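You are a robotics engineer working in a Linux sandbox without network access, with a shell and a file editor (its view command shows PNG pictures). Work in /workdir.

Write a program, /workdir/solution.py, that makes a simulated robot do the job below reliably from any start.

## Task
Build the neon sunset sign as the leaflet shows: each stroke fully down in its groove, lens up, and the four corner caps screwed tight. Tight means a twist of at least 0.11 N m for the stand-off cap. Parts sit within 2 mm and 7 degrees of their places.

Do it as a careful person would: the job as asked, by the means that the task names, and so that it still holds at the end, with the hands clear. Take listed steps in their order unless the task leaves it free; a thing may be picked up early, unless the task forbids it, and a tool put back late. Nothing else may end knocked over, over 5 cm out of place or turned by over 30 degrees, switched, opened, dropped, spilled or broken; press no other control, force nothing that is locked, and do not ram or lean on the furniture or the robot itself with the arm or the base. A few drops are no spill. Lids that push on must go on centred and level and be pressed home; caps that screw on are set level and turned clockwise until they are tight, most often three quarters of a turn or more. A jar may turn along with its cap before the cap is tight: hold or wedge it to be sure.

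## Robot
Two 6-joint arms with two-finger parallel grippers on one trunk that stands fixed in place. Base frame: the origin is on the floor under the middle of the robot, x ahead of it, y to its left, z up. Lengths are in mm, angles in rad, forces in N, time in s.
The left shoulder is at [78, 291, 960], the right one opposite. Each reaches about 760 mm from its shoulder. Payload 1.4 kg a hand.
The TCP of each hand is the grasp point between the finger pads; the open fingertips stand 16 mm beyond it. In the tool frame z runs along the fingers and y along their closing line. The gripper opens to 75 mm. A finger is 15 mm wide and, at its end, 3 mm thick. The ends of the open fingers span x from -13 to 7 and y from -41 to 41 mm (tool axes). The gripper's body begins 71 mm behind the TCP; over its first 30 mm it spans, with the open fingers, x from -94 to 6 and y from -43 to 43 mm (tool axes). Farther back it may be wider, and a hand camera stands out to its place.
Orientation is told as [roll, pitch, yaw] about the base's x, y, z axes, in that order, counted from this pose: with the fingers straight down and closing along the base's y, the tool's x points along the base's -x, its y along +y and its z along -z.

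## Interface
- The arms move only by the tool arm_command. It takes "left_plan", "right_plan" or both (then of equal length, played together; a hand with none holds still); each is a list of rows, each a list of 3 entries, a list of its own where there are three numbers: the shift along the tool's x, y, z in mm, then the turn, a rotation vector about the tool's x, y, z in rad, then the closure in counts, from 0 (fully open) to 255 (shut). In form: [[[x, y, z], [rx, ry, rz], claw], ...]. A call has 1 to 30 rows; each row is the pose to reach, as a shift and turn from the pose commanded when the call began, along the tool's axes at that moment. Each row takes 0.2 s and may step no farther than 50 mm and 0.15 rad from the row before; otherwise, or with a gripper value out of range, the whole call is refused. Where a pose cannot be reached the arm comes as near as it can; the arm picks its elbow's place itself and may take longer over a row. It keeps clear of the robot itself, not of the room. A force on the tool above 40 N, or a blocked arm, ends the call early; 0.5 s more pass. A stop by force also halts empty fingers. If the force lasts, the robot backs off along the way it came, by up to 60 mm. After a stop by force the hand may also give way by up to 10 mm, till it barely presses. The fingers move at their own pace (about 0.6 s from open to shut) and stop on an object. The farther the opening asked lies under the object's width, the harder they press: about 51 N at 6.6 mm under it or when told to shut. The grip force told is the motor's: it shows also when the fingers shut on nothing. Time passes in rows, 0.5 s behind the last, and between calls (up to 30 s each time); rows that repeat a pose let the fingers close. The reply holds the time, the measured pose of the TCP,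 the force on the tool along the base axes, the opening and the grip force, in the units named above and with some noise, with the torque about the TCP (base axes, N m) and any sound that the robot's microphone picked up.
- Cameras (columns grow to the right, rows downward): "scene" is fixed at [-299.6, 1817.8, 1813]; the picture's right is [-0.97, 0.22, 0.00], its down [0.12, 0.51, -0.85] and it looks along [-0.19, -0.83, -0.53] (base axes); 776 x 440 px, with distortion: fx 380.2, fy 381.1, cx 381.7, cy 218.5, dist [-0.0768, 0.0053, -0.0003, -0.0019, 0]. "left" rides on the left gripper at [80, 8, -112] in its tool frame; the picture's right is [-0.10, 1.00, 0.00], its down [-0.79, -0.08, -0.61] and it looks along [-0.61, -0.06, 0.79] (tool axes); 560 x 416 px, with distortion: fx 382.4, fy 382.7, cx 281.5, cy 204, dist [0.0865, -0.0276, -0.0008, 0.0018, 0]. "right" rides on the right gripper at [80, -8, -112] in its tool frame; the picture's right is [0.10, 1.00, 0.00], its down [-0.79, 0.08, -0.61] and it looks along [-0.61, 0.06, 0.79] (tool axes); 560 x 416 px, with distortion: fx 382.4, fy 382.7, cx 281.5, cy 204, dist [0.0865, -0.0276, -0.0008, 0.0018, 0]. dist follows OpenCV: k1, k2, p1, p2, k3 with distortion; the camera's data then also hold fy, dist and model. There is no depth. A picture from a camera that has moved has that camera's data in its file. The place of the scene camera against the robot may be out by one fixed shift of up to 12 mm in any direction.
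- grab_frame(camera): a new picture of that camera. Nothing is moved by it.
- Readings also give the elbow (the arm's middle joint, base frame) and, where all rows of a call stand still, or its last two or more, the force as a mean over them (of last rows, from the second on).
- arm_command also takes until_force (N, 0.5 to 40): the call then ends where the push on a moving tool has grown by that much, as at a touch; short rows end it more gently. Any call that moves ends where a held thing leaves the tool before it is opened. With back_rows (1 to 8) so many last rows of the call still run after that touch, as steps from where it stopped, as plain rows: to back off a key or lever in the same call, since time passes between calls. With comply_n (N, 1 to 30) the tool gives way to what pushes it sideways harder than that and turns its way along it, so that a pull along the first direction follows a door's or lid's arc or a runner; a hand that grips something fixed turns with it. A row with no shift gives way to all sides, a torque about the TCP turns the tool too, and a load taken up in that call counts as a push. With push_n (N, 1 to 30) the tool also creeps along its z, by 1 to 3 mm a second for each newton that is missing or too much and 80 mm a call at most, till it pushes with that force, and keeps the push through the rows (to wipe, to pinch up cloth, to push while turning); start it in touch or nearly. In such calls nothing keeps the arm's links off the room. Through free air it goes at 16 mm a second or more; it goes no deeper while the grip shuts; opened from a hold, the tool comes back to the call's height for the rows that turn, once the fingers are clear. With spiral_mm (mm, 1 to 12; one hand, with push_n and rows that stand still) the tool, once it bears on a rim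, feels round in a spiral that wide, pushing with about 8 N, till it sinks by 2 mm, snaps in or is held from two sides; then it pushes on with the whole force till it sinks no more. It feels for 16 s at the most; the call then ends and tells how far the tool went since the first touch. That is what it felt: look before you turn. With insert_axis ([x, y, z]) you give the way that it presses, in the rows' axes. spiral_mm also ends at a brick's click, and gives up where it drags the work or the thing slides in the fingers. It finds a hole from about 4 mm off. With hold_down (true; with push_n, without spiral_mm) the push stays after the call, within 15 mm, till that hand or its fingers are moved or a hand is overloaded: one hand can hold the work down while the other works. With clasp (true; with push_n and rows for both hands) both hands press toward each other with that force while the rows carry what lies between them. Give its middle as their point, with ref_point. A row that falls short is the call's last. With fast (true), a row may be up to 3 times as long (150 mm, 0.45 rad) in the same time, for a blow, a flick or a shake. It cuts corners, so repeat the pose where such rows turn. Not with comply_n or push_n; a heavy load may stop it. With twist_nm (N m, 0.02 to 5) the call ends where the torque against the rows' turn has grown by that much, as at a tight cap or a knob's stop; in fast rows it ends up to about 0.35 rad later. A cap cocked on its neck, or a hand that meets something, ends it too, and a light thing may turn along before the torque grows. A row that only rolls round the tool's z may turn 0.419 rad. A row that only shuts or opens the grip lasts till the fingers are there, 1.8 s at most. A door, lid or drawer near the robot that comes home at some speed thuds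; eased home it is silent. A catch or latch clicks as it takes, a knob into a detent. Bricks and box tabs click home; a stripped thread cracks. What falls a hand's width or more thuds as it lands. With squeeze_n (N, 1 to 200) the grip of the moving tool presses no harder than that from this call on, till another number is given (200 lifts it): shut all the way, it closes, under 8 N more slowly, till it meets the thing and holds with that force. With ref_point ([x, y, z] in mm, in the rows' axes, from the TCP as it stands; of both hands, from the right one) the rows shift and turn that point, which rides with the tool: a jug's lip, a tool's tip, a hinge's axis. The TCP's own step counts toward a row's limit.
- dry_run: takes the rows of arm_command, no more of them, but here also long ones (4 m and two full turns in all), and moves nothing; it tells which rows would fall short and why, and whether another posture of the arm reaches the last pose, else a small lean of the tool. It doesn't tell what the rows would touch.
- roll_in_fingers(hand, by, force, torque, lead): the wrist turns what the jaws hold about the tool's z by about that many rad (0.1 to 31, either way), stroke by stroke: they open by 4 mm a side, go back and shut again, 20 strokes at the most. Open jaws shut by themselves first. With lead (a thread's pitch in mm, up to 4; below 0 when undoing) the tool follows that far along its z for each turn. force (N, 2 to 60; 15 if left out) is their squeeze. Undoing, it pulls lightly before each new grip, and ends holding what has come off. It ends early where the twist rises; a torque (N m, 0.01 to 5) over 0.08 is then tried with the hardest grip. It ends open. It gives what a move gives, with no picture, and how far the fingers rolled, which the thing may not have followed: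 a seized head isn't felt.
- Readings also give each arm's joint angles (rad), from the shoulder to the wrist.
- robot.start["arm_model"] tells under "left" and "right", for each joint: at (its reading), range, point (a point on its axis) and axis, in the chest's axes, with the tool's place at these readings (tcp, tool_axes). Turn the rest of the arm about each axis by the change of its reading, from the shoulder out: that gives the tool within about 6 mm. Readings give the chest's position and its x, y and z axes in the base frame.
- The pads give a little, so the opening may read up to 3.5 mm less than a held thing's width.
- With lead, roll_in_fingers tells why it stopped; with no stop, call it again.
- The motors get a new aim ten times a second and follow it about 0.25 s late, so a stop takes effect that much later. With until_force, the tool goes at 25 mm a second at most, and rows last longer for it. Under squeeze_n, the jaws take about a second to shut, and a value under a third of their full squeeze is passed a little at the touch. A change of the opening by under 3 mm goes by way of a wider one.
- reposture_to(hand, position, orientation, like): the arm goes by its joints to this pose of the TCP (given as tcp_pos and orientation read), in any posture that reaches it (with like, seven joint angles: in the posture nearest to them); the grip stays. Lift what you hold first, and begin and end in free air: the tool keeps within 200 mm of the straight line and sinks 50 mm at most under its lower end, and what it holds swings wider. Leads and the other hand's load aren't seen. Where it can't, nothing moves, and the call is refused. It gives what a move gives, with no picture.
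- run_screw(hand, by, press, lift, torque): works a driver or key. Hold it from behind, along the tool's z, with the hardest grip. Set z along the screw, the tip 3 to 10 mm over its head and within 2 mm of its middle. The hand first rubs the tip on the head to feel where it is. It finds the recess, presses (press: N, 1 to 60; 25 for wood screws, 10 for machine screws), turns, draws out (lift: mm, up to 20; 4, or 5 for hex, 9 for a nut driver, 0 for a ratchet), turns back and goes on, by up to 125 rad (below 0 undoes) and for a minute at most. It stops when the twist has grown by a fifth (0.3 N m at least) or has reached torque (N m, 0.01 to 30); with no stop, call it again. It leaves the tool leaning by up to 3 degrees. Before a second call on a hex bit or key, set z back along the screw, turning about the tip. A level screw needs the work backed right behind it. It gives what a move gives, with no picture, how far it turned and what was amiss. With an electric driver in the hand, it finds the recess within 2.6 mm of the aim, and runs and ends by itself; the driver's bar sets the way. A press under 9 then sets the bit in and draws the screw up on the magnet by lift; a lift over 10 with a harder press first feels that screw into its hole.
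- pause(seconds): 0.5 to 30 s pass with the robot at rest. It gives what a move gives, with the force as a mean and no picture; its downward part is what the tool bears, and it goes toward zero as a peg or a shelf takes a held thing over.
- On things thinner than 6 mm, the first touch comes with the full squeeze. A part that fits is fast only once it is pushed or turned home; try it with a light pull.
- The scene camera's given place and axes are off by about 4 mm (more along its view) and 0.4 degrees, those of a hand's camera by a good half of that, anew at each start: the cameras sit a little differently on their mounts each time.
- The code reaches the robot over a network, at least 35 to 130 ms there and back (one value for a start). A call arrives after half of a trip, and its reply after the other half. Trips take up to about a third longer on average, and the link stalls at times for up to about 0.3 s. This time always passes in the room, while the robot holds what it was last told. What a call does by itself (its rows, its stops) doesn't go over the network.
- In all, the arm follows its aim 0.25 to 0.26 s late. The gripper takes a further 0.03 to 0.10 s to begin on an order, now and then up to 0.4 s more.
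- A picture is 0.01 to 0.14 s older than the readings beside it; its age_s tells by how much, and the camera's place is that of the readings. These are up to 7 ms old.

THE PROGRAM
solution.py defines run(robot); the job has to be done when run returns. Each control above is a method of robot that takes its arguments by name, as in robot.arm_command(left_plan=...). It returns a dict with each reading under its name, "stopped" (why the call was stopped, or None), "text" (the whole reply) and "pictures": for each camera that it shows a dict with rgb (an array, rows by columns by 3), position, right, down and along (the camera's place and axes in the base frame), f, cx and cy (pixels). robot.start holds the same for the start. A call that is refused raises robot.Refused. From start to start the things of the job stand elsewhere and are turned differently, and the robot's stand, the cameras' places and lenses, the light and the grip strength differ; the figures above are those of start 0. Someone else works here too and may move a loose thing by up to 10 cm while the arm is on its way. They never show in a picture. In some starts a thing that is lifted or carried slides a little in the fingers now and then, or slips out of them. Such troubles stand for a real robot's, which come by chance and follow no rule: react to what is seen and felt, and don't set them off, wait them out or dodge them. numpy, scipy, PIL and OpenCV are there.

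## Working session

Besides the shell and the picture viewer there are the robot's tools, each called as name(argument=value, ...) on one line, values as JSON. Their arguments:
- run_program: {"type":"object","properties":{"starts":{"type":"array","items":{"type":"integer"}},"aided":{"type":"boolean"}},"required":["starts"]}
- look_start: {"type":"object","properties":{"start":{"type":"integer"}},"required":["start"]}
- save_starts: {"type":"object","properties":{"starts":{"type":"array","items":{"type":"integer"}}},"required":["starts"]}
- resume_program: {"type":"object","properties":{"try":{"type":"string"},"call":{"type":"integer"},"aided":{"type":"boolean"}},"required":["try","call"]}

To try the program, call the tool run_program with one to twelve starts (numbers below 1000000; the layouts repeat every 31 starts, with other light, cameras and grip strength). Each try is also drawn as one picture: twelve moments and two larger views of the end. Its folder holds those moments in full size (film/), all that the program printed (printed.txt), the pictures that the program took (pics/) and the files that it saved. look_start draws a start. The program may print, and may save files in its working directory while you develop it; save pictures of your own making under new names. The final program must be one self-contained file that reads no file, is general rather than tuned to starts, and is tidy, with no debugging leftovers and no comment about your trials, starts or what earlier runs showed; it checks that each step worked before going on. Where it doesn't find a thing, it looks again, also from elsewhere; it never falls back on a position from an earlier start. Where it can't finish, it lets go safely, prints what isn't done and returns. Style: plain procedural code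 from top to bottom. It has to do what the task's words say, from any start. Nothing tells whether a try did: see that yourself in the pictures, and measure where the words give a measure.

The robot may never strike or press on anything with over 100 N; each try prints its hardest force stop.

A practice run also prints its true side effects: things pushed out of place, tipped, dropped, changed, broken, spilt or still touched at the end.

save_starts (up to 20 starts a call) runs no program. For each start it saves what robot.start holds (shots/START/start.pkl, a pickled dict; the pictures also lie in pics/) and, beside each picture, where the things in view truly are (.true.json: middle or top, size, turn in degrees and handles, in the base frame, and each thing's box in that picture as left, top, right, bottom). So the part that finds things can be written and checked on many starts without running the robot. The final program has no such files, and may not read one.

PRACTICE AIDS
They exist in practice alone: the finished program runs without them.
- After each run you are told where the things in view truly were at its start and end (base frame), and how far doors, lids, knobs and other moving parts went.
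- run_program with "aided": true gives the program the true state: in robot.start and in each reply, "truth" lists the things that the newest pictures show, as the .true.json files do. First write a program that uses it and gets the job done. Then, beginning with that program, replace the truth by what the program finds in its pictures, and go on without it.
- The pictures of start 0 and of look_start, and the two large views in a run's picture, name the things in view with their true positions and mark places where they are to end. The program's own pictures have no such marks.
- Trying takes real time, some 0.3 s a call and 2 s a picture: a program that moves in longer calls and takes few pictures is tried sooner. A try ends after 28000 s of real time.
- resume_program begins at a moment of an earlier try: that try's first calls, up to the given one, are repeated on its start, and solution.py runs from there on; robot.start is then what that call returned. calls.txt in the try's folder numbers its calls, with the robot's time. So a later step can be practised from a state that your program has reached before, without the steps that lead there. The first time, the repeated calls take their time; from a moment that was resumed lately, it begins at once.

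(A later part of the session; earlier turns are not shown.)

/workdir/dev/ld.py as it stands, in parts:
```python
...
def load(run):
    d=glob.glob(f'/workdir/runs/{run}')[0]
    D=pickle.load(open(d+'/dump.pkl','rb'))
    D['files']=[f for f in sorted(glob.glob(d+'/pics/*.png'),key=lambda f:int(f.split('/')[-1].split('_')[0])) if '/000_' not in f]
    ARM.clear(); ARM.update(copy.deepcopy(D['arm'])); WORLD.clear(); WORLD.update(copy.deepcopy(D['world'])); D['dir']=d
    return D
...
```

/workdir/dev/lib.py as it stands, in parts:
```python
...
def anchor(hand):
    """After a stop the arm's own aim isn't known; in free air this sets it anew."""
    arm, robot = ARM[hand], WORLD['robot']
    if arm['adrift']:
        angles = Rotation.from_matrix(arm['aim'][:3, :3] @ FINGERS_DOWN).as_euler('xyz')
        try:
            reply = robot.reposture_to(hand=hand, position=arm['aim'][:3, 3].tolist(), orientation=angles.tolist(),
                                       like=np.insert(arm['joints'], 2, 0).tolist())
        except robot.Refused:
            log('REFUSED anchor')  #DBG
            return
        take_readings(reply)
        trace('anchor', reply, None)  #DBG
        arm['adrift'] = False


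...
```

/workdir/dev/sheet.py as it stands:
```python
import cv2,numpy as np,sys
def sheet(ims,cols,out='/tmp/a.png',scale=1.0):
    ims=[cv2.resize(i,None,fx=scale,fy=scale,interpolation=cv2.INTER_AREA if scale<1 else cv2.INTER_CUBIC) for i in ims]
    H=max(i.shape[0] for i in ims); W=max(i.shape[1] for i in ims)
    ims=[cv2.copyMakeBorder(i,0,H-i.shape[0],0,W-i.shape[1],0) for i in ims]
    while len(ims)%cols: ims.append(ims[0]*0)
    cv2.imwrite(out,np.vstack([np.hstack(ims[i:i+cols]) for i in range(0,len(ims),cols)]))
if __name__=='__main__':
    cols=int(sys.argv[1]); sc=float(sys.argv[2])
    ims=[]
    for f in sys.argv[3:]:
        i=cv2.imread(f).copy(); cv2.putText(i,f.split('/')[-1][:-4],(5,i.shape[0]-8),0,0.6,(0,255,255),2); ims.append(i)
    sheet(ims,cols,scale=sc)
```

run_program(starts=[112,113,114,115,116,117,118,119,120,121,122,123], aided=false)

```text
start 112: the program ran to its end; ended at 2602 s after 1433 calls; force stops 0; side effects: none; picture: runs/035_start112/film.png
truly, at the start (base frame, mm): grooved backboard middle [535.0, -59.0, 760.0], turned -179.0 degrees; neon sun middle [610.0, 417.0, 748.0], turned -34.0 degrees; neon ray middle [432.0, 369.0, 748.0], turned -3.0 degrees; neon ray middle [793.0, -210.0, 748.0], turned -44.0 degrees; neon ray middle [414.0, -415.0, 748.0], turned -1.0 degrees; neon hull middle [669.0, -386.0, 748.0], turned -98.0 degrees; neon mainsail middle [632.0, 125.0, 748.0], turned 8.0 degrees; neon jib middle [567.0, -355.0, 748.0], turned 115.0 degrees; long neon wave middle [520.0, 176.0, 748.0], turned -119.0 degrees; long neon wave middle [479.0, -375.0, 748.0], turned 90.0 degrees; long neon wave middle [399.0, 280.0, 748.0], turned 18.0 degrees; short neon wave middle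 [422.0, -246.0, 748.0], turned 75.0 degrees; short neon wave middle [568.0, 299.0, 748.0], turned -85.0 degrees; neon gull middle [363.0, -280.0, 748.0], turned 22.0 degrees; neon gull middle [378.0, 203.0, 748.0], turned -159.0 degrees; stand-off cap middle [441.0, 107.0, 747.0], turned -91.0 degrees
truly, at the end (base frame, mm): grooved backboard middle [423.0, -265.0, 760.0], turned 90.0 degrees; neon sun middle [423.0, -331.0, 774.0], turned 89.0 degrees; neon ray middle [371.0, -331.0, 774.0], turned 180.0 degrees; neon ray middle [385.0, -289.0, 774.0], turned 144.0 degrees; neon ray middle [420.0, -400.0, 774.0], turned -108.0 degrees; neon ray middle [421.0, -263.0, 774.0], turned 108.0 degrees; neon ray middle [385.0, -373.0, 774.0], turned 36.0 degrees; neon hull middle [448.0, -172.0, 774.0], turned 90.0 degrees; neon mainsail middle [381.0, -144.0, 774.0], turned 90.0 degrees; neon jib middle [387.0, -206.0, 774.0], turned 90.0 degrees; long neon wave middle [487.0, -165.0, 774.0], turned 90.0 degrees; long neon wave middle [487.0, -365.0, 774.0], turned -90.0 degrees; long neon wave middle [487.0, -265.0, 774.0], turned 90.0 degrees; short neon wave middle [521.0, -315.0, 774.0], turned -90.0 degrees; short neon wave middle [521.0, -215.0, 774.0], turned -90.0 degrees; neon gull middle [338.0, -257.0, 774.0], turned 80.0 degrees
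The cap is not seen where it was.
Stroke 1, the sun, is in.
Stroke 2, the ray, is in.
Stroke 3, the ray, is in.
Stroke 4, the ray, is in.
Stroke 5, the ray, is in.
The ray is out of reach; raking it in.
Stroke 6, the ray, is in.
Stroke 7, the hull, is in.
Stroke 8, the mainsail, is in.
Stroke 9, the jib, is in.
Stroke 10, the long wave, is in.
Stroke 11, the long wave, is in.
Stroke 12, the long wave, is in.
Stroke 13, the short wave, is in.
Stroke 14, the short wave, is in.
Stroke 15, the gull, is in.
Stroke 16, the gull, is in.
Cap 1 is tight after 4.1 turns.
Cap 2 is tight after 4.1 turns.
Cap 3 is tight after 4.1 turns.
Cap 4 is tight after 4.0 turns.
The sign is built.

start 113: the program ran to its end; ended at 2214 s after 1243 calls; force stops 0; side effects: none; picture: runs/035_start113/film.png
truly, at the start (base frame, mm): grooved backboard middle [530.0, -60.0, 760.0], turned -90.0 degrees; neon sun middle [487.0, 177.0, 748.0], turned -161.0 degrees; neon ray middle [431.0, 255.0, 748.0], turned 47.0 degrees; neon ray middle [573.0, -377.0, 748.0], turned -7.0 degrees; neon ray middle [357.0, -184.0, 748.0], turned 145.0 degrees; neon ray middle [366.0, -380.0, 748.0], turned 104.0 degrees; neon hull middle [505.0, -274.0, 748.0], turned -170.0 degrees; neon mainsail middle [724.0, 188.0, 748.0], turned -78.0 degrees; neon jib middle [644.0, -461.0, 748.0], turned 53.0 degrees; long neon wave middle [346.0, 316.0, 748.0], turned 102.0 degrees; long neon wave middle [710.0, -72.0, 748.0], turned 75.0 degrees; long neon wave middle [527.0, 306.0, 748.0], turned 131.0 degrees; short neon wave middle [432.0, -366.0, 748.0], turned 135.0 degrees; short neon wave middle [394.0, 178.0, 748.0], turned 131.0 degrees; neon gull middle [363.0, -44.0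, 748.0], turned 92.0 degrees; neon gull middle [637.0, 359.0, 748.0], turned 92.0 degrees
truly, at the end (base frame, mm): grooved backboard middle [432.0, 6.0, 760.0], turned -92.0 degrees; neon sun middle [434.0, 72.0, 774.0], turned -92.0 degrees; neon ray middle [434.0, 3.0, 774.0], turned -74.0 degrees; neon ray middle [486.0, 71.0, 774.0], turned 178.0 degrees; neon ray middle [471.0, 29.0, 774.0], turned -38.0 degrees; neon hull middle [404.0, -86.0, 774.0], turned -92.0 degrees; neon mainsail middle [471.0, -116.0, 774.0], turned -92.0 degrees; neon jib middle [467.0, -54.0, 774.0], turned -92.0 degrees; long neon wave middle [368.0, 9.0, 774.0], turned 88.0 degrees; long neon wave middle [365.0, -92.0, 774.0], turned 88.0 degrees; long neon wave middle [371.0, 108.0, 774.0], turned 88.0 degrees; neon gull middle [523.0, 115.0, 774.0], turned -84.0 degrees; neon gull middle [518.0, -5.0, 774.0], turned -102.0 degrees; stand-off cap middle [324.0, -143.0, 778.0], turned 159.0 degrees; stand-off cap middle [530.0, -150.0, 778.0], turned 144.0 degrees; folded teal t-shirt middle [522.0, 597.0, 771.0], turned -89.0 degrees
The sun is not seen where it was.
Stroke 1, the sun, is in.
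Stroke 2, the ray, is in.
Stroke 3, the ray, is in.
Stroke 4, the ray, is in.
Stroke 5, the ray, is in.
Stroke 6, the ray, is in.
Stroke 7, the hull, is in.
Stroke 8, the mainsail, is in.
The long wave is out of reach; raking it in.
The jib has slipped out of the right hand.
The long wave is out of reach; raking it in.
Stroke 9, the jib, is in.
Stroke 10, the long wave, is in.
Stroke 11, the long wave, is in.
Stroke 12, the long wave, is in.
Stroke 13, the short wave, is in.
Stroke 14, the short wave, is in.
Stroke 15, the gull, is in.
Stroke 16, the gull, is in.
Cap 3 is tight after 4.0 turns.
Cap 4 is tight after 4.0 turns.
Cap 1 is tight after 4.0 turns.
Cap 2 is tight after 4.0 turns.
The sign is built.

start 114: the program ran to its end; ended at 2023 s after 1131 calls; force stops 0; side effects: none; picture: runs/035_start114/film.png
truly, at the start (base frame, mm): grooved backboard middle [498.0, 59.0, 760.0], turned -91.0 degrees; neon sun middle [315.0, 413.0, 748.0], turned 61.0 degrees; neon ray middle [302.0, 82.0, 748.0], turned 47.0 degrees; neon ray middle [322.0, 144.0, 748.0], turned 0.0 degrees; neon ray middle [304.0, -360.0, 748.0], turned -137.0 degrees; neon ray middle [421.0, -164.0, 748.0], turned 171.0 degrees; neon hull middle [650.0, -340.0, 748.0], turned 79.0 degrees; neon mainsail middle [562.0, 320.0, 748.0], turned 6.0 degrees; neon jib middle [709.0, -249.0, 748.0], turned -90.0 degrees; long neon wave middle [378.0, 311.0, 748.0], turned -64.0 degrees; long neon wave middle [599.0, -154.0, 748.0], turned 169.0 degrees; long neon wave middle [737.0, 413.0, 748.0], turned -3.0 degrees; short neon wave middle [557.0, -320.0, 748.0], turned 72.0 degrees; short neon wave middle [575.0, 430.0, 748.0], turned -170.0 degrees; neon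 gull middle [652.0, 7.0, 748.0], turned 93.0 degrees; neon gull middle [325.0, 510.0, 748.0], turned -48.0 degrees
truly, at the end (base frame, mm): grooved backboard middle [408.0, 94.0, 760.0], turned -101.0 degrees; neon sun middle [421.0, 159.0, 774.0], turned -101.0 degrees; neon ray middle [472.0, 149.0, 774.0], turned -12.0 degrees; neon ray middle [451.0, 110.0, 774.0], turned -47.0 degrees; neon ray middle [410.0, 91.0, 774.0], turned -83.0 degrees; neon ray middle [466.0, 193.0, 774.0], turned -154.0 degrees; neon hull middle [366.0, 8.0, 774.0], turned -100.0 degrees; neon mainsail middle [428.0, -33.0, 774.0], turned -101.0 degrees; neon jib middle [434.0, 29.0, 774.0], turned -101.0 degrees; neon gull middle [491.0, 70.0, 774.0], turned -110.0 degrees; neon gull middle [515.0, 187.0, 774.0], turned -93.0 degrees; stand-off cap middle [481.0, -76.0, 778.0], turned 44.0 degrees; folded teal t-shirt middle [472.0, 697.0, 771.0], turned -89.0 degrees; folded teal t-shirt middle [464.0, 689.0, 750.0], turned -91.0 degrees
Stroke 1, the sun, is in.
Stroke 2, the ray, is in.
Stroke 3, the ray, is in.
Stroke 4, the ray, is in.
Stroke 5, the ray, is in.
Stroke 6, the ray, is in.
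Stroke 7, the hull, is in.
Stroke 8, the mainsail, is in.
Stroke 9, the jib, is in.
Stroke 10, the long wave, is in.
Stroke 11, the long wave, is in.
Stroke 12, the long wave, is in.
Stroke 13, the short wave, is in.
Stroke 14, the short wave, is in.
Stroke 15, the gull, is in.
Stroke 16, the gull, is in.
Cap 3 is tight after 4.0 turns.
Cap 4 is tight after 4.1 turns.
Cap 1 is tight after 4.0 turns.
Cap 2 is tight after 4.0 turns.
The sign is built.

start 115: the program ran to its end; ended at 1952 s after 1094 calls; force stops 0; side effects: none; picture: runs/035_start115/film.png
truly, at the start (base frame, mm): grooved backboard middle [464.0, 0.0, 760.0], turned -84.0 degrees; neon sun middle [517.0, 374.0, 748.0], turned -97.0 degrees; neon ray middle [342.0, 220.0, 748.0], turned -178.0 degrees; neon ray middle [641.0, 232.0, 748.0], turned 0.0 degrees; neon ray middle [239.0, -78.0, 748.0], turned -53.0 degrees; neon ray middle [299.0, -228.0, 748.0], turned 46.0 degrees; neon ray middle [281.0, -309.0, 748.0], turned -96.0 degrees; neon hull middle [687.0, -366.0, 748.0], turned -28.0 degrees; neon mainsail middle [488.0, 266.0, 748.0], turned 14.0 degrees; neon jib middle [267.0, -386.0, 748.0], turned -111.0 degrees; long neon wave middle [354.0, 302.0, 748.0], turned -6.0 degrees; long neon wave middle [575.0, -309.0, 748.0], turned 49.0 degrees; long neon wave middle [602.0, 429.0, 748.0], turned 35.0 degrees; short neon wave middle [377.0, -322.0, 748.0], turned -12.0 degrees; short neon wave middle [233.0, 386.0, 748.0], turned 136.0 degrees; neon gull middle [481.0, -343.0, 748.0], turned 58.0 degrees
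truly, at the end (base frame, mm): grooved backboard middle [418.0, 1.0, 760.0], turned -97.0 degrees; neon sun middle [426.0, 66.0, 774.0], turned -97.0 degrees; neon ray middle [435.0, 134.0, 774.0], turned 65.0 degrees; neon ray middle [468.0, 104.0, 774.0], turned 29.0 degrees; neon ray middle [477.0, 60.0, 774.0], turned 173.0 degrees; neon hull middle [382.0, -89.0, 774.0], turned -97.0 degrees; neon mainsail middle [446.0, -124.0, 774.0], turned -97.0 degrees; neon jib middle [448.0, -62.0, 774.0], turned -96.0 degrees; long neon wave middle [366.0, 107.0, 774.0], turned -97.0 degrees; long neon wave middle [354.0, 8.0, 774.0], turned 83.0 degrees; long neon wave middle [342.0, -92.0, 774.0], turned -97.0 degrees; short neon wave middle [326.0, 62.0, 774.0], turned 83.0 degrees; short neon wave middle [314.0, -38.0, 774.0], turned 83.0 degrees; neon gull middle [502.0, -17.0, 774.0], turned -106.0 degrees; neon gull middle [518.0, 102.0, 774.0], turned -89.0 degrees; stand-off cap middle [538.0, 140.0, 778.0], turned -29.0 degrees
Stroke 1, the sun, is in.
Stroke 2, the ray, is in.
Stroke 3, the ray, is in.
Stroke 4, the ray, is in.
The ray would not go in; taking it afresh.
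Stroke 5, the ray, is in.
Stroke 6, the ray, is in.
Stroke 7, the hull, is in.
Stroke 8, the mainsail, is in.
Stroke 9, the jib, is in.
Stroke 10, the long wave, is in.
Stroke 11, the long wave, is in.
Stroke 12, the long wave, is in.
Stroke 13, the short wave, is in.
Stroke 14, the short wave, is in.
Stroke 15, the gull, is in.
Stroke 16, the gull, is in.
Cap 3 is tight after 4.0 turns.
Cap 4 is tight after 4.1 turns.
Cap 1 is tight after 4.0 turns.
Cap 2 is tight after 4.0 turns.
The sign is built.

start 116: the program ran to its end; ended at 2170 s after 1193 calls; force stops 0; side effects: none; picture: runs/035_start116/film.png
truly, at the start (base frame, mm): grooved backboard middle [428.0, -93.0, 760.0], turned -94.0 degrees; neon sun middle [345.0, 173.0, 748.0], turned 2.0 degrees; neon ray middle [263.0, 61.0, 748.0], turned -7.0 degrees; neon ray middle [312.0, -493.0, 748.0], turned 91.0 degrees; neon ray middle [637.0, -410.0, 748.0], turned -97.0 degrees; neon ray middle [473.0, -403.0, 748.0], turned -66.0 degrees; neon hull middle [389.0, -370.0, 748.0], turned 107.0 degrees; neon mainsail middle [546.0, 158.0, 748.0], turned -134.0 degrees; neon jib middle [527.0, -367.0, 748.0], turned 11.0 degrees; long neon wave middle [426.0, 152.0, 748.0], turned 86.0 degrees; long neon wave middle [729.0, -457.0, 748.0], turned -107.0 degrees; long neon wave middle [650.0, 311.0, 748.0], turned -49.0 degrees; short neon wave middle [273.0, -418.0, 748.0], turned 156.0 degrees; short neon wave middle [439.0, 339.0, 748.0], turned 117.0 degrees; neon gull middle [505.0, -467.0, 748.0], turned -51.0 degrees; neon gull middle [269.0, 328.0, 748.0], turned 48.0 degrees
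truly, at the end (base frame, mm): grooved backboard middle [420.0, -39.0, 760.0], turned -86.0 degrees; neon sun middle [416.0, 26.0, 774.0], turned -87.0 degrees; neon ray middle [468.0, 30.0, 774.0], turned 4.0 degrees; neon ray middle [457.0, -13.0, 774.0], turned 148.0 degrees; neon ray middle [452.0, 71.0, 774.0], turned -140.0 degrees; neon jib middle [462.0, -96.0, 774.0], turned -86.0 degrees; neon gull middle [507.0, -42.0, 774.0], turned -96.0 degrees; neon gull middle [501.0, 78.0, 774.0], turned -78.0 degrees; stand-off cap middle [328.0, -199.0, 778.0], turned -151.0 degrees; stand-off cap middle [513.0, 120.0, 778.0], turned -36.0 degrees; stand-off cap middle [533.0, -185.0, 778.0], turned -136.0 degrees; folded teal t-shirt middle [422.0, 547.0, 771.0], turned -89.0 degrees; folded teal t-shirt middle [414.0, 539.0, 750.0], turned -91.0 degrees
The sun is not seen where it was.
Stroke 1, the sun, is in.
Stroke 2, the ray, is in.
Stroke 3, the ray, is in.
Stroke 4, the ray, is in.
Stroke 5, the ray, is in.
Stroke 6, the ray, is in.
Stroke 7, the hull, is in.
Stroke 8, the mainsail, is in.
The long wave is out of reach; raking it in.
Stroke 9, the jib, is in.
Stroke 10, the long wave, is in.
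Stroke 11, the long wave, is in.
Stroke 12, the long wave, is in.
Stroke 13, the short wave, is in.
Stroke 14, the short wave, is in.
Stroke 15, the gull, is in.
Stroke 16, the gull, is in.
Cap 4 is tight after 4.1 turns.
The cap would not go in; taking it afresh.
Cap 3 is tight after 4.0 turns.
Cap 2 is tight after 4.0 turns.
Cap 1 is tight after 4.0 turns.
The sign is built.

start 117: the program ran to its end; ended at 2069 s after 1167 calls; force stops 0; side effects: none; picture: runs/035_start117/film.png
truly, at the start (base frame, mm): grooved backboard middle [480.0, -110.0, 760.0], turned -90.0 degrees; neon sun middle [622.0, 368.0, 748.0], turned 16.0 degrees; neon ray middle [436.0, 98.0, 748.0], turned 94.0 degrees; neon ray middle [389.0, 193.0, 748.0], turned -62.0 degrees; neon ray middle [420.0, -398.0, 748.0], turned -127.0 degrees; neon ray middle [678.0, -230.0, 748.0], turned -71.0 degrees; neon ray middle [520.0, -320.0, 748.0], turned 60.0 degrees; neon hull middle [734.0, -465.0, 748.0], turned 175.0 degrees; neon mainsail middle [628.0, 130.0, 748.0], turned 121.0 degrees; neon jib middle [422.0, -471.0, 748.0], turned -152.0 degrees; long neon wave middle [549.0, 254.0, 748.0], turned -85.0 degrees; long neon wave middle [668.0, -377.0, 748.0], turned -106.0 degrees; long neon wave middle [482.0, 169.0, 748.0], turned -20.0 degrees; short neon wave middle [324.0, -466.0, 748.0], turned 75.0 degrees; short neon wave middle [298.0, 219.0, 748.0], turned -118.0 degrees; neon gull middle [299.0, -69.0, 748.0], turned 41.0 degrees
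truly, at the end (base frame, mm): grooved backboard middle [421.0, -65.0, 760.0], turned -83.0 degrees; neon sun middle [414.0, 0.0, 774.0], turned -84.0 degrees; neon ray middle [407.0, 68.0, 774.0], turned 79.0 degrees; neon ray middle [446.0, 47.0, 774.0], turned 43.0 degrees; neon ray middle [457.0, -37.0, 774.0], turned 151.0 degrees; neon ray middle [424.0, -67.0, 774.0], turned -66.0 degrees; neon ray middle [465.0, 6.0, 774.0], turned 7.0 degrees; neon hull middle [408.0, -160.0, 774.0], turned -83.0 degrees; neon mainsail middle [479.0, -180.0, 774.0], turned -83.0 degrees; neon jib middle [466.0, -119.0, 774.0], turned -83.0 degrees; long neon wave middle [358.0, -73.0, 774.0], turned -83.0 degrees; long neon wave middle [370.0, -173.0, 774.0], turned -83.0 degrees; long neon wave middle [346.0, 26.0, 774.0], turned -83.0 degrees; short neon wave middle [318.0, -27.0, 774.0], turned -83.0 degrees; neon gull middle [495.0, 56.0, 774.0], turned -74.0 degrees; stand-off cap middle [505.0, 99.0, 778.0], turned -107.0 degrees
Stroke 1, the sun, is in.
Stroke 2, the ray, is in.
Stroke 3, the ray, is in.
Stroke 4, the ray, is in.
Stroke 5, the ray, is in.
Stroke 6, the ray, is in.
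Stroke 7, the hull, is in.
Stroke 8, the mainsail, is in.
Stroke 9, the jib, is in.
Stroke 10, the long wave, is in.
Stroke 11, the long wave, is in.
The long wave is not seen where it was.
Stroke 12, the long wave, is in.
Stroke 13, the short wave, is in.
Stroke 14, the short wave, is in.
Stroke 15, the gull, is in.
Stroke 16, the gull, is in.
Cap 4 is tight after 4.1 turns.
Cap 3 is tight after 4.1 turns.
Cap 2 is tight after 4.1 turns.
Cap 1 is tight after 4.0 turns.
The sign is built.

start 118: the program ran to its end; ended at 1046 s after 594 calls; force stops 0; side effects: sunset gull on the floor; picture: runs/035_start118/film.png
truly, at the start (base frame, mm): grooved backboard middle [430.0, 40.0, 760.0], turned -90.0 degrees; neon sun middle [558.0, 364.0, 748.0], turned -172.0 degrees; neon ray middle [433.0, 393.0, 748.0], turned -78.0 degrees; neon ray middle [593.0, 17.0, 748.0], turned 30.0 degrees; neon ray middle [527.0, -361.0, 748.0], turned -91.0 degrees; neon ray middle [469.0, -196.0, 748.0], turned 100.0 degrees; neon ray middle [622.0, -237.0, 748.0], turned 39.0 degrees; neon hull middle [477.0, -293.0, 748.0], turned 71.0 degrees; neon mainsail middle [734.0, 366.0, 748.0], turned -136.0 degrees; neon jib middle [390.0, -236.0, 748.0], turned -88.0 degrees; long neon wave middle [345.0, 437.0, 748.0], turned 110.0 degrees; long neon wave middle [271.0, -351.0, 748.0], turned 137.0 degrees; long neon wave middle [254.0, 473.0, 748.0], turned 49.0 degrees; short neon wave middle [273.0, -18.0, 748.0], turned 92.0 degrees; short neon wave middle [458.0, 301.0, 748.0], turned 123.0 degrees; neon gull middle [351.0, -329.0, 748.0], turned -112.0 degrees
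truly, at the end (base frame, mm): grooved backboard middle [431.0, 40.0, 760.0], turned -90.0 degrees; neon sun middle [431.0, 106.0, 774.0], turned -89.0 degrees; neon ray middle [433.0, 174.0, 774.0], turned 71.0 degrees; neon ray middle [469.0, 148.0, 774.0], turned 35.0 degrees; neon ray middle [469.0, 64.0, 774.0], turned -36.0 degrees; neon ray middle [483.0, 106.0, 774.0], turned -180.0 degrees; neon ray middle [433.0, 37.0, 774.0], turned 108.0 degrees; neon mainsail middle [474.0, -81.0, 774.0], turned -90.0 degrees; neon jib middle [468.0, -19.0, 774.0], turned -90.0 degrees; long neon wave middle [367.0, 139.0, 774.0], turned 90.0 degrees; long neon wave middle [367.0, 40.0, 774.0], turned -90.0 degrees; short neon wave middle [333.0, 90.0, 774.0], turned 90.0 degrees; neon gull middle [519.0, 151.0, 774.0], turned -82.0 degrees; stand-off cap middle [270.0, 124.0, 747.0], turned 97.0 degrees; stand-off cap middle [312.0, -202.0, 747.0], turned -145.0 degrees; stand-off cap middle [222.0, -125.0, 747.0], turned -139.0 degrees
Stroke 1, the sun, is in.
Stroke 2, the ray, is in.
Stroke 3, the ray, is in.
Stroke 4, the ray, is in.
Stroke 5, the ray, is in.
Stroke 6, the ray, is in.
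Stroke 7, the hull, is in.
Stroke 8, the mainsail, is in.
Stroke 9, the jib, is in.
Stroke 10, the long wave, is in.
Stroke 11, the long wave, is in.
Stroke 12, the long wave, is in.
Stroke 13, the short wave, is in.
Stroke 14, the short wave, is in.
The gull has slipped out of the left hand.
Stroke 15, the gull, is in.
Not done: stroke 16 (gull), cap 1, cap 2, cap 3, cap 4

start 119: the program ran to its end; ended at 2953 s after 1651 calls; force stops 0; side effects: none; picture: runs/035_start119/film.png
truly, at the start (base frame, mm): grooved backboard middle [529.0, 55.0, 760.0], turned -89.0 degrees; neon sun middle [773.0, 262.0, 748.0], turned -26.0 degrees; neon ray middle [545.0, 367.0, 748.0], turned 148.0 degrees; neon ray middle [590.0, 272.0, 748.0], turned 6.0 degrees; neon ray middle [323.0, -293.0, 748.0], turned 40.0 degrees; neon ray middle [670.0, -288.0, 748.0], turned -165.0 degrees; neon ray middle [685.0, 130.0, 748.0], turned 127.0 degrees; neon hull middle [666.0, -193.0, 748.0], turned -97.0 degrees; neon mainsail middle [680.0, 456.0, 748.0], turned 11.0 degrees; neon jib middle [591.0, -262.0, 748.0], turned 70.0 degrees; long neon wave middle [407.0, 425.0, 748.0], turned -100.0 degrees; long neon wave middle [351.0, -216.0, 748.0], turned 93.0 degrees; long neon wave middle [584.0, 479.0, 748.0], turned 81.0 degrees; short neon wave middle [563.0, -202.0, 748.0], turned 167.0 degrees; short neon wave middle [318.0, 355.0, 748.0], turned 105.0 degrees; neon gull middle [437.0, -214.0, 748.0], turned -7.0 degrees
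truly, at the end (base frame, mm): grooved backboard middle [428.0, -35.0, 760.0], turned -88.0 degrees; neon sun middle [426.0, 31.0, 774.0], turned -89.0 degrees; neon ray middle [463.0, 74.0, 774.0], turned -142.0 degrees; neon ray middle [465.0, -11.0, 774.0], turned -35.0 degrees; neon ray middle [477.0, 33.0, 774.0], turned -178.0 degrees; neon hull middle [405.0, -128.0, 774.0], turned -88.0 degrees; neon mainsail middle [474.0, -154.0, 774.0], turned -88.0 degrees; neon jib middle [466.0, -93.0, 774.0], turned -88.0 degrees; long neon wave middle [366.0, -137.0, 774.0], turned 91.0 degrees; neon gull middle [513.0, -41.0, 774.0], turned -99.0 degrees; neon gull middle [512.0, 79.0, 774.0], turned -80.0 degrees; stand-off cap middle [526.0, 121.0, 778.0], turned 72.0 degrees; stand-off cap middle [535.0, -185.0, 778.0], turned -1.0 degrees; stand-off cap middle [329.0, -191.0, 778.0], turned 115.0 degrees
The sun is out of reach; raking it in.
Stroke 1, the sun, is in.
Stroke 2, the ray, is in.
Stroke 3, the ray, is in.
Stroke 4, the ray, is in.
Stroke 5, the ray, is in.
The ray is out of reach; raking it in.
Stroke 6, the ray, is in.
Stroke 7, the hull, is in.
The mainsail is not seen where it was.
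The mainsail is not seen where it was.
Stroke 8, the mainsail, is in.
Stroke 9, the jib, is in.
Stroke 10, the long wave, is in.
Stroke 11, the long wave, is in.
Stroke 12, the long wave, is in.
Stroke 13, the short wave, is in.
Stroke 14, the short wave, is in.
Stroke 15, the gull, is in.
The gull would not go in; taking it afresh.
Stroke 16, the gull, is in.
The cap would not go in; taking it afresh.
The cap would not go in; taking it afresh.
Cap 3 is tight after 4.1 turns.
Cap 4 is tight after 4.0 turns.
Cap 1 is tight after 4.0 turns.
Cap 2 is tight after 4.0 turns.
The sign is built.

start 120: the program ran to its end; ended at 2072 s after 1157 calls; force stops 0; side effects: none; picture: runs/035_start120/film.png
truly, at the start (base frame, mm): grooved backboard middle [527.0, -1.0, 760.0], turned -89.0 degrees; neon sun middle [717.0, 361.0, 748.0], turned 10.0 degrees; neon ray middle [297.0, 439.0, 748.0], turned 20.0 degrees; neon ray middle [645.0, 452.0, 748.0], turned 134.0 degrees; neon hull middle [634.0, -282.0, 748.0], turned 95.0 degrees; neon mainsail middle [551.0, 284.0, 748.0], turned 9.0 degrees; neon jib middle [641.0, -400.0, 748.0], turned 88.0 degrees; long neon wave middle [374.0, 341.0, 748.0], turned -6.0 degrees; long neon wave middle [410.0, -220.0, 748.0], turned -165.0 degrees; long neon wave middle [316.0, 227.0, 748.0], turned -136.0 degrees; short neon wave middle [527.0, -354.0, 748.0], turned -128.0 degrees; neon gull middle [397.0, -321.0, 748.0], turned 83.0 degrees; neon gull middle [400.0, 279.0, 748.0], turned 150.0 degrees; stand-off cap middle [323.0, -262.0, 747.0], turned 154.0 degrees; stand-off cap middle [520.0, -218.0, 747.0], turned -148.0 degrees; folded teal t-shirt middle [472.0, 647.0, 771.0], turned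 -89.0 degrees
truly, at the end (base frame, mm): grooved backboard middle [402.0, 21.0, 760.0], turned -99.0 degrees; neon sun middle [411.0, 86.0, 774.0], turned -99.0 degrees; neon ray middle [443.0, 38.0, 774.0], turned 135.0 degrees; neon ray middle [463.0, 78.0, 774.0], turned -8.0 degrees; neon hull middle [364.0, -67.0, 774.0], turned -99.0 degrees; neon mainsail middle [426.0, -105.0, 774.0], turned -99.0 degrees; neon jib middle [429.0, -43.0, 774.0], turned -98.0 degrees; long neon wave middle [323.0, -69.0, 774.0], turned -99.0 degrees; neon gull middle [485.0, 1.0, 774.0], turned -109.0 degrees; neon gull middle [505.0, 118.0, 774.0], turned -90.0 degrees; stand-off cap middle [277.0, -115.0, 778.0], turned 175.0 degrees; stand-off cap middle [481.0, -146.0, 778.0], turned -155.0 degrees; folded teal t-shirt middle [472.0, 647.0, 771.0], turned -89.0 degrees; folded teal t-shirt middle [464.0, 639.0, 750.0], turned -91.0 degrees
Stroke 1, the sun, is in.
Stroke 2, the ray, is in.
Stroke 3, the ray, is in.
Stroke 4, the ray, is in.
Stroke 5, the ray, is in.
Stroke 6, the ray, is in.
Stroke 7, the hull, is in.
Stroke 8, the mainsail, is in.
Stroke 9, the jib, is in.
Stroke 10, the long wave, is in.
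Stroke 11, the long wave, is in.
Stroke 12, the long wave, is in.
Stroke 13, the short wave, is in.
Stroke 14, the short wave, is in.
Stroke 15, the gull, is in.
Stroke 16, the gull, is in.
Cap 3 is tight after 4.0 turns.
Cap 4 is tight after 4.1 turns.
Cap 1 is tight after 4.0 turns.
Cap 2 is tight after 4.0 turns.
The sign is built.

start 121: the program ran to its end; ended at 2187 s after 1212 calls; force stops 0; side effects: none; picture: runs/035_start121/film.png
truly, at the start (base frame, mm): grooved backboard middle [530.0, 40.0, 760.0], turned -90.0 degrees; neon sun middle [710.0, 409.0, 748.0], turned 9.0 degrees; neon ray middle [336.0, 373.0, 748.0], turned 107.0 degrees; neon ray middle [343.0, 271.0, 748.0], turned 141.0 degrees; neon ray middle [444.0, -238.0, 748.0], turned 6.0 degrees; neon ray middle [684.0, 60.0, 748.0], turned -84.0 degrees; neon hull middle [712.0, -261.0, 748.0], turned -119.0 degrees; neon mainsail middle [620.0, 271.0, 748.0], turned -57.0 degrees; neon jib middle [582.0, -188.0, 748.0], turned -20.0 degrees; long neon wave middle [530.0, 381.0, 748.0], turned -167.0 degrees; long neon wave middle [368.0, -192.0, 748.0], turned 4.0 degrees; long neon wave middle [479.0, 286.0, 748.0], turned -145.0 degrees; short neon wave middle [404.0, -344.0, 748.0], turned 48.0 degrees; short neon wave middle [549.0, 448.0, 748.0], turned 157.0 degrees; neon gull middle [525.0, -283.0, 748.0], turned 92.0 degrees; neon gull middle [349.0, 514.0, 748.0], turned -126.0 degrees
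truly, at the end (base frame, mm): grooved backboard middle [420.0, 41.0, 760.0], turned -91.0 degrees; neon ray middle [472.0, 106.0, 774.0], turned -1.0 degrees; neon ray middle [458.0, 64.0, 774.0], turned -37.0 degrees; neon mainsail middle [461.0, -80.0, 774.0], turned -90.0 degrees; neon jib middle [456.0, -18.0, 774.0], turned -91.0 degrees; neon gull middle [506.0, 32.0, 774.0], turned -101.0 degrees; neon gull middle [508.0, 151.0, 774.0], turned -83.0 degrees; stand-off cap middle [521.0, -113.0, 778.0], turned -160.0 degrees; stand-off cap middle [524.0, 193.0, 778.0], turned -77.0 degrees
Stroke 1, the sun, is in.
Stroke 2, the ray, is in.
Stroke 3, the ray, is in.
Stroke 4, the ray, is in.
The ray is out of reach; raking it in.
Stroke 5, the ray, is in.
The ray is out of reach; raking it in.
Stroke 6, the ray, is in.
Stroke 7, the hull, is in.
Stroke 8, the mainsail, is in.
Stroke 9, the jib, is in.
Stroke 10, the long wave, is in.
Stroke 11, the long wave, is in.
Stroke 12, the long wave, is in.
Stroke 13, the short wave, is in.
Stroke 14, the short wave, is in.
Stroke 15, the gull, is in.
Stroke 16, the gull, is in.
Cap 4 is tight after 4.0 turns.
Cap 3 is tight after 4.1 turns.
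Cap 2 is tight after 4.0 turns.
The cap is not seen where it was.
Cap 1 is tight after 4.4 turns.
The sign is built.

start 122: the program ran to its end; ended at 2046 s after 1117 calls; force stops 0; side effects: none; picture: runs/035_start122/film.png
truly, at the start (base frame, mm): grooved backboard middle [480.0, -110.0, 760.0], turned -90.0 degrees; neon sun middle [597.0, 289.0, 748.0], turned -87.0 degrees; neon ray middle [295.0, 240.0, 748.0], turned 37.0 degrees; neon ray middle [483.0, 241.0, 748.0], turned -101.0 degrees; neon ray middle [300.0, -90.0, 748.0], turned 31.0 degrees; neon ray middle [397.0, -356.0, 748.0], turned -66.0 degrees; neon ray middle [633.0, -99.0, 748.0], turned -16.0 degrees; neon hull middle [656.0, -465.0, 748.0], turned -171.0 degrees; neon mainsail middle [498.0, 341.0, 748.0], turned -26.0 degrees; neon jib middle [475.0, -388.0, 748.0], turned 33.0 degrees; long neon wave middle [283.0, 70.0, 748.0], turned 99.0 degrees; long neon wave middle [539.0, -374.0, 748.0], turned -97.0 degrees; long neon wave middle [461.0, 122.0, 748.0], turned -69.0 degrees; short neon wave middle [347.0, 116.0, 748.0], turned 66.0 degrees; neon gull middle [499.0, -463.0, 748.0], turned 19.0 degrees; neon gull middle [324.0, 301.0, 748.0], turned -12.0 degrees
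truly, at the end (base frame, mm): grooved backboard middle [414.0, -100.0, 760.0], turned -88.0 degrees; neon ray middle [448.0, 9.0, 774.0], turned 38.0 degrees; neon ray middle [463.0, -33.0, 774.0], turned 2.0 degrees; neon ray middle [451.0, -76.0, 774.0], turned -34.0 degrees; neon hull middle [393.0, -194.0, 774.0], turned -88.0 degrees; neon mainsail middle [462.0, -219.0, 774.0], turned -88.0 degrees; neon jib middle [453.0, -157.0, 774.0], turned -87.0 degrees; long neon wave middle [354.0, -203.0, 774.0], turned 92.0 degrees; long neon wave middle [346.0, -3.0, 774.0], turned -87.0 degrees; neon gull middle [500.0, -105.0, 774.0], turned -98.0 degrees; neon gull middle [497.0, 15.0, 774.0], turned -79.0 degrees; stand-off cap middle [511.0, 57.0, 778.0], turned -161.0 degrees; stand-off cap middle [317.0, -257.0, 778.0], turned -41.0 degrees; stand-off cap middle [523.0, -249.0, 778.0], turned -64.0 degrees; folded teal t-shirt middle [472.0, 547.0, 771.0], turned -89.0 degrees; folded teal t-shirt middle [464.0, 539.0, 750.0], turned -91.0 degrees
Stroke 1, the sun, is in.
Stroke 2, the ray, is in.
Stroke 3, the ray, is in.
Stroke 4, the ray, is in.
Stroke 5, the ray, is in.
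Stroke 6, the ray, is in.
Stroke 7, the hull, is in.
Stroke 8, the mainsail, is in.
Stroke 9, the jib, is in.
Stroke 10, the long wave, is in.
The long wave is not seen where it was.
Stroke 11, the long wave, is in.
Stroke 12, the long wave, is in.
Stroke 13, the short wave, is in.
Stroke 14, the short wave, is in.
Stroke 15, the gull, is in.
Stroke 16, the gull, is in.
Cap 4 is tight after 4.1 turns.
Cap 3 is tight after 4.0 turns.
Cap 2 is tight after 4.1 turns.
Cap 1 is tight after 4.0 turns.
The sign is built.

start 123: the program ran to its end; ended at 2032 s after 1126 calls; force stops 0; side effects: none; picture: runs/035_start123/film.png
truly, at the start (base frame, mm): grooved backboard middle [461.0, 39.0, 760.0], turned -92.0 degrees; neon sun middle [748.0, 378.0, 748.0], turned -92.0 degrees; neon ray middle [623.0, 217.0, 748.0], turned 30.0 degrees; neon ray middle [292.0, 146.0, 748.0], turned 87.0 degrees; neon ray middle [483.0, -164.0, 748.0], turned 155.0 degrees; neon ray middle [337.0, -190.0, 748.0], turned 172.0 degrees; neon ray middle [648.0, 88.0, 748.0], turned -28.0 degrees; neon hull middle [633.0, -7.0, 748.0], turned -94.0 degrees; neon mainsail middle [565.0, 344.0, 748.0], turned 166.0 degrees; neon jib middle [698.0, -248.0, 748.0], turned -66.0 degrees; long neon wave middle [462.0, 407.0, 748.0], turned 10.0 degrees; long neon wave middle [451.0, -341.0, 748.0], turned 45.0 degrees; long neon wave middle [423.0, 504.0, 748.0], turned 141.0 degrees; short neon wave middle [341.0, 432.0, 748.0], turned -130.0 degrees; neon gull middle [582.0, -285.0, 748.0], turned 107.0 degrees; neon gull middle [499.0, 321.0, 748.0], turned 99.0 degrees
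truly, at the end (base frame, mm): grooved backboard middle [402.0, 74.0, 760.0], turned -93.0 degrees; neon sun middle [405.0, 139.0, 774.0], turned -94.0 degrees; neon ray middle [404.0, 71.0, 774.0], turned 105.0 degrees; neon ray middle [441.0, 95.0, 774.0], turned 141.0 degrees; neon ray middle [445.0, 180.0, 774.0], turned -147.0 degrees; neon ray middle [457.0, 137.0, 774.0], turned -2.0 degrees; neon hull middle [372.0, -18.0, 774.0], turned -93.0 degrees; neon mainsail middle [438.0, -49.0, 774.0], turned -93.0 degrees; neon jib middle [435.0, 13.0, 774.0], turned -93.0 degrees; long neon wave middle [343.0, 177.0, 774.0], turned -93.0 degrees; long neon wave middle [332.0, -23.0, 774.0], turned 87.0 degrees; long neon wave middle [338.0, 77.0, 774.0], turned 87.0 degrees; neon gull middle [487.0, 61.0, 774.0], turned -103.0 degrees; neon gull middle [495.0, 181.0, 774.0], turned -84.0 degrees; stand-off cap middle [497.0, -84.0, 778.0], turned 10.0 degrees; folded teal t-shirt middle [472.0, 697.0, 771.0], turned -89.0 degrees
The sun would not go in; taking it afresh.
Stroke 1, the sun, is in.
Stroke 2, the ray, is in.
Stroke 3, the ray, is in.
Stroke 4, the ray, is in.
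Stroke 5, the ray, is in.
Stroke 6, the ray, is in.
Stroke 7, the hull, is in.
Stroke 8, the mainsail, is in.
Stroke 9, the jib, is in.
Stroke 10, the long wave, is in.
Stroke 11, the long wave, is in.
Stroke 12, the long wave, is in.
Stroke 13, the short wave, is in.
Stroke 14, the short wave, is in.
Stroke 15, the gull, is in.
Stroke 16, the gull, is in.
Cap 3 is tight after 4.0 turns.
Cap 4 is tight after 4.0 turns.
Cap 1 is tight after 4.0 turns.
Cap 2 is tight after 4.0 turns.
The sign is built.
```

```bash
cd /workdir/runs; ls 035_start118 035_start118/film; ls 035_start118/pics | wc -l; ls 035_start118/pics | tail -4; tail -130 035_start118/calls.txt | awk '{printf "%s:%s:%s  ", $1,$2,substr($4,1,4)} END{print ""}'
```

```text
035_start118:
calls.txt
film
film.png
pics
printed.txt
solution.py

035_start118/film:
00_0s.png
01_38s.png
02_76s.png
03_124s.png
04_174s.png
05_249s.png
06_351s.png
07_493s.png
08_685s.png
09_803s.png
10_939s.png
11_1046s.png
358
646_right.json
646_right.png
649_right.json
649_right.png
465:842.0:arm_  466:842.0:grab  467:844.5:arm_  468:844.6:grab  469:846.6:arm_  470:846.7:grab  471:849.9:arm_  472:850.0:grab  473:851.9:arm_  474:852.0:grab  475:855.6:arm_  476:858.6:arm_  477:858.6:grab  478:861.1:arm_  479:861.2:grab  480:863.2:arm_  481:863.3:grab  482:865.7:arm_  483:865.8:grab  484:868.8:arm_  485:868.9:grab  486:870.8:arm_  487:870.8:grab  488:874.6:arm_  489:874.7:grab  490:877.8:arm_  491:877.9:grab  492:880.1:arm_  493:880.2:grab  494:883.4:arm_  495:883.5:grab  496:887.3:arm_  497:887.4:grab  498:889.4:arm_  499:889.4:grab  500:891.4:arm_  501:892.4:arm_  502:892.4:grab  503:895.3:arm_  504:895.3:grab  505:896.9:arm_  506:899.0:arm_  507:900.0:arm_  508:901.6:arm_  509:904.6:arm_  510:911.2:arm_  511:912.4:arm_  512:913.4:paus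  513:913.5:grab  514:915.5:arm_  515:916.5:paus  516:916.6:grab  517:918.6:arm_  518:919.6:paus  519:920.6:arm_  520:920.7:grab  521:923.1:arm_  522:924.2:paus  523:928.4:arm_  524:929.4:paus  525:929.5:grab  526:930.9:arm_  527:933.3:arm_  528:935.3:arm_  529:939.0:arm_  530:942.0:arm_  531:944.0:arm_  532:945.0:arm_  533:946.5:arm_  534:950.5:arm_  535:951.6:paus  536:951.6:grab  537:955.0:arm_  538:956.1:paus  539:956.2:grab  540:960.2:arm_  541:960.2:grab  542:965.1:arm_  543:969.5:arm_  544:970.5:paus  545:970.6:grab  546:976.3:arm_  547:980.5:arm_  548:980.6:grab  549:984.6:arm_  550:985.6:paus  551:985.7:grab  552:988.8:arm_  553:989.9:paus  554:989.9:grab  555:993.5:arm_  556:993.5:grab  557:996.7:arm_  558:996.8:grab  559:999.8:arm_  560:999.8:grab  561:1001.8:arm_  562:1001.9:grab  563:1004.3:arm_  564:1004.4:grab  565:1006.4:arm_  566:1006.4:grab  567:1008.2:arm_  568:1008.3:grab  569:1012.1:arm_  570:1012.1:grab  571:1014.3:arm_  572:1014.4:grab  573:1016.5:arm_  574:1018.9:arm_  575:1019.0:grab  576:1021.0:arm_  577:1021.0:grab  578:1023.6:arm_  579:1023.6:grab  580:1026.5:arm_  581:1026.6:grab  582:1028.4:arm_  583:1028.5:grab  584:1032.0:arm_  585:1032.0:grab  586:1034.2:arm_  587:1034.2:grab  588:1038.1:arm_  589:1038.1:grab  590:1040.4:arm_  591:1040.4:grab  592:1043.7:arm_  593:1043.8:grab  594:1045.9:arm_  
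```

View /workdir/runs/035_start118/film.png

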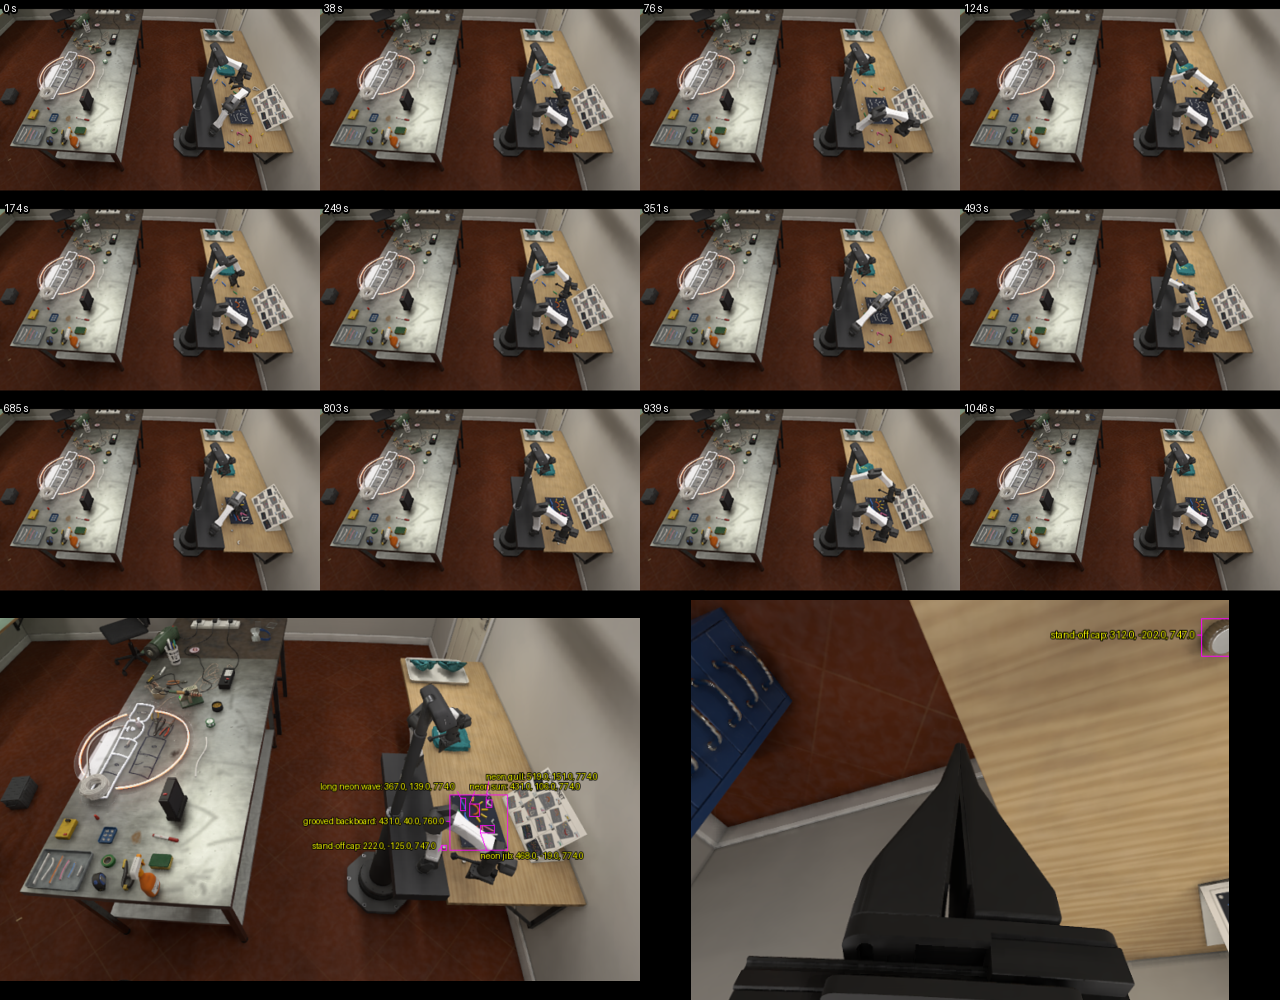

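```bash
cd /workdir/runs; sed -n 415,470p 035_start118/calls.txt | awk '{printf "%s:%s:%s  ", $1,$2,substr($4,1,4)} END{print ""}'; cd ../dev; cat > pv.py <<'E'
import glob,json,cv2,sys,numpy as np
from sheet import sheet
def files(run):
    d=glob.glob(f'/workdir/runs/{run}')[0]
    fs=[f for f in sorted(glob.glob(d+'/pics/*.png'),key=lambda f:int(f.split('/')[-1].split('_')[0])) if '/000_' not in f]
    g=[l.split() for l in open(d+'/calls.txt') if 'grab' in l]
    return [(int(c[0]),float(c[1]),f) for c,f in zip(g,fs)]
if __name__=='__main__':
    F=[x for x in files(sys.argv[1]) if int(sys.argv[2])<=x[0]<=int(sys.argv[3])]
    ims=[]
    for c,t,f in F:
        j=json.load(open(f[:-4]+'.json')); print(c,t,f.split('/')[-1],np.round(j['position']),np.round(j['along'],2))
        im=cv2.imread(f); cv2.putText(im,'c%d %s'%(c,f.split('_')[-1][0]),(5,im.shape[0]-8),0,0.8,(0,255,255),2); ims.append(im)
    sheet(ims,4,scale=float(sys.argv[4]) if len(sys.argv)>4 else 0.65)
E
python pv.py 035_start118 440 468
```

```text
415:749.0:arm_  416:749.2:grab  417:750.6:arm_  418:753.0:arm_  419:755.0:arm_  420:758.8:arm_  421:761.7:arm_  422:763.7:arm_  423:764.7:arm_  424:766.3:arm_  425:771.5:arm_  426:771.6:grab  427:775.2:arm_  428:780.0:arm_  429:780.1:grab  430:782.1:arm_  431:782.1:grab  432:784.1:arm_  433:785.1:arm_  434:785.2:grab  435:787.6:arm_  436:788.6:arm_  437:790.2:arm_  438:791.0:arm_  439:791.8:repo  440:794.0:arm_  441:795.0:paus  442:795.1:grab  443:799.2:arm_  444:799.2:grab  445:803.2:arm_  446:806.8:arm_  447:806.8:grab  448:810.9:arm_  449:815.3:arm_  450:815.4:grab  451:819.4:arm_  452:820.5:paus  453:820.5:grab  454:823.7:arm_  455:824.8:paus  456:824.9:grab  457:828.3:arm_  458:828.4:grab  459:832.5:arm_  460:832.5:grab  461:836.7:arm_  462:836.7:grab  463:839.9:arm_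  464:839.9:grab  465:842.0:arm_  466:842.0:grab  467:844.5:arm_  468:844.6:grab  469:846.6:arm_  470:846.7:grab  
442 795.1 492_left.png [ 263.  130. 1000.] [ 0.4  -0.48 -0.78]
444 799.2 494_left.png [205.  42. 984.] [ 0.7   0.03 -0.71]
447 806.8 498_right.png [244. -70. 980.] [ 0.45  0.56 -0.7 ]
450 815.4 501_left.png [344. 189. 988.] [-0.09 -0.67 -0.74]
453 820.5 504_left.png [ 335.  111. 1026.] [ 0.45 -0.43 -0.78]
456 824.9 507_left.png [ 238.  201. 1069.] [ 0.57 -0.47 -0.68]
458 828.4 509_left.png [ 332.  166. 1054.] [ 0.65 -0.45 -0.62]
460 832.5 511_left.png [ 178.  254. 1084.] [ 0.41  0.24 -0.88]
462 836.7 513_left.png [ 117.  255. 1059.] [ 0.4  -0.63 -0.67]
464 839.9 515_left.png [ 348.  235. 1070.] [ 0.84 -0.09 -0.53]
466 842.0 517_left.png [ 305.  304. 1070.] [ 0.82  0.2  -0.53]
468 844.6 519_left.png [ 356.  250. 1088.] [ 0.46  0.6  -0.66]
```

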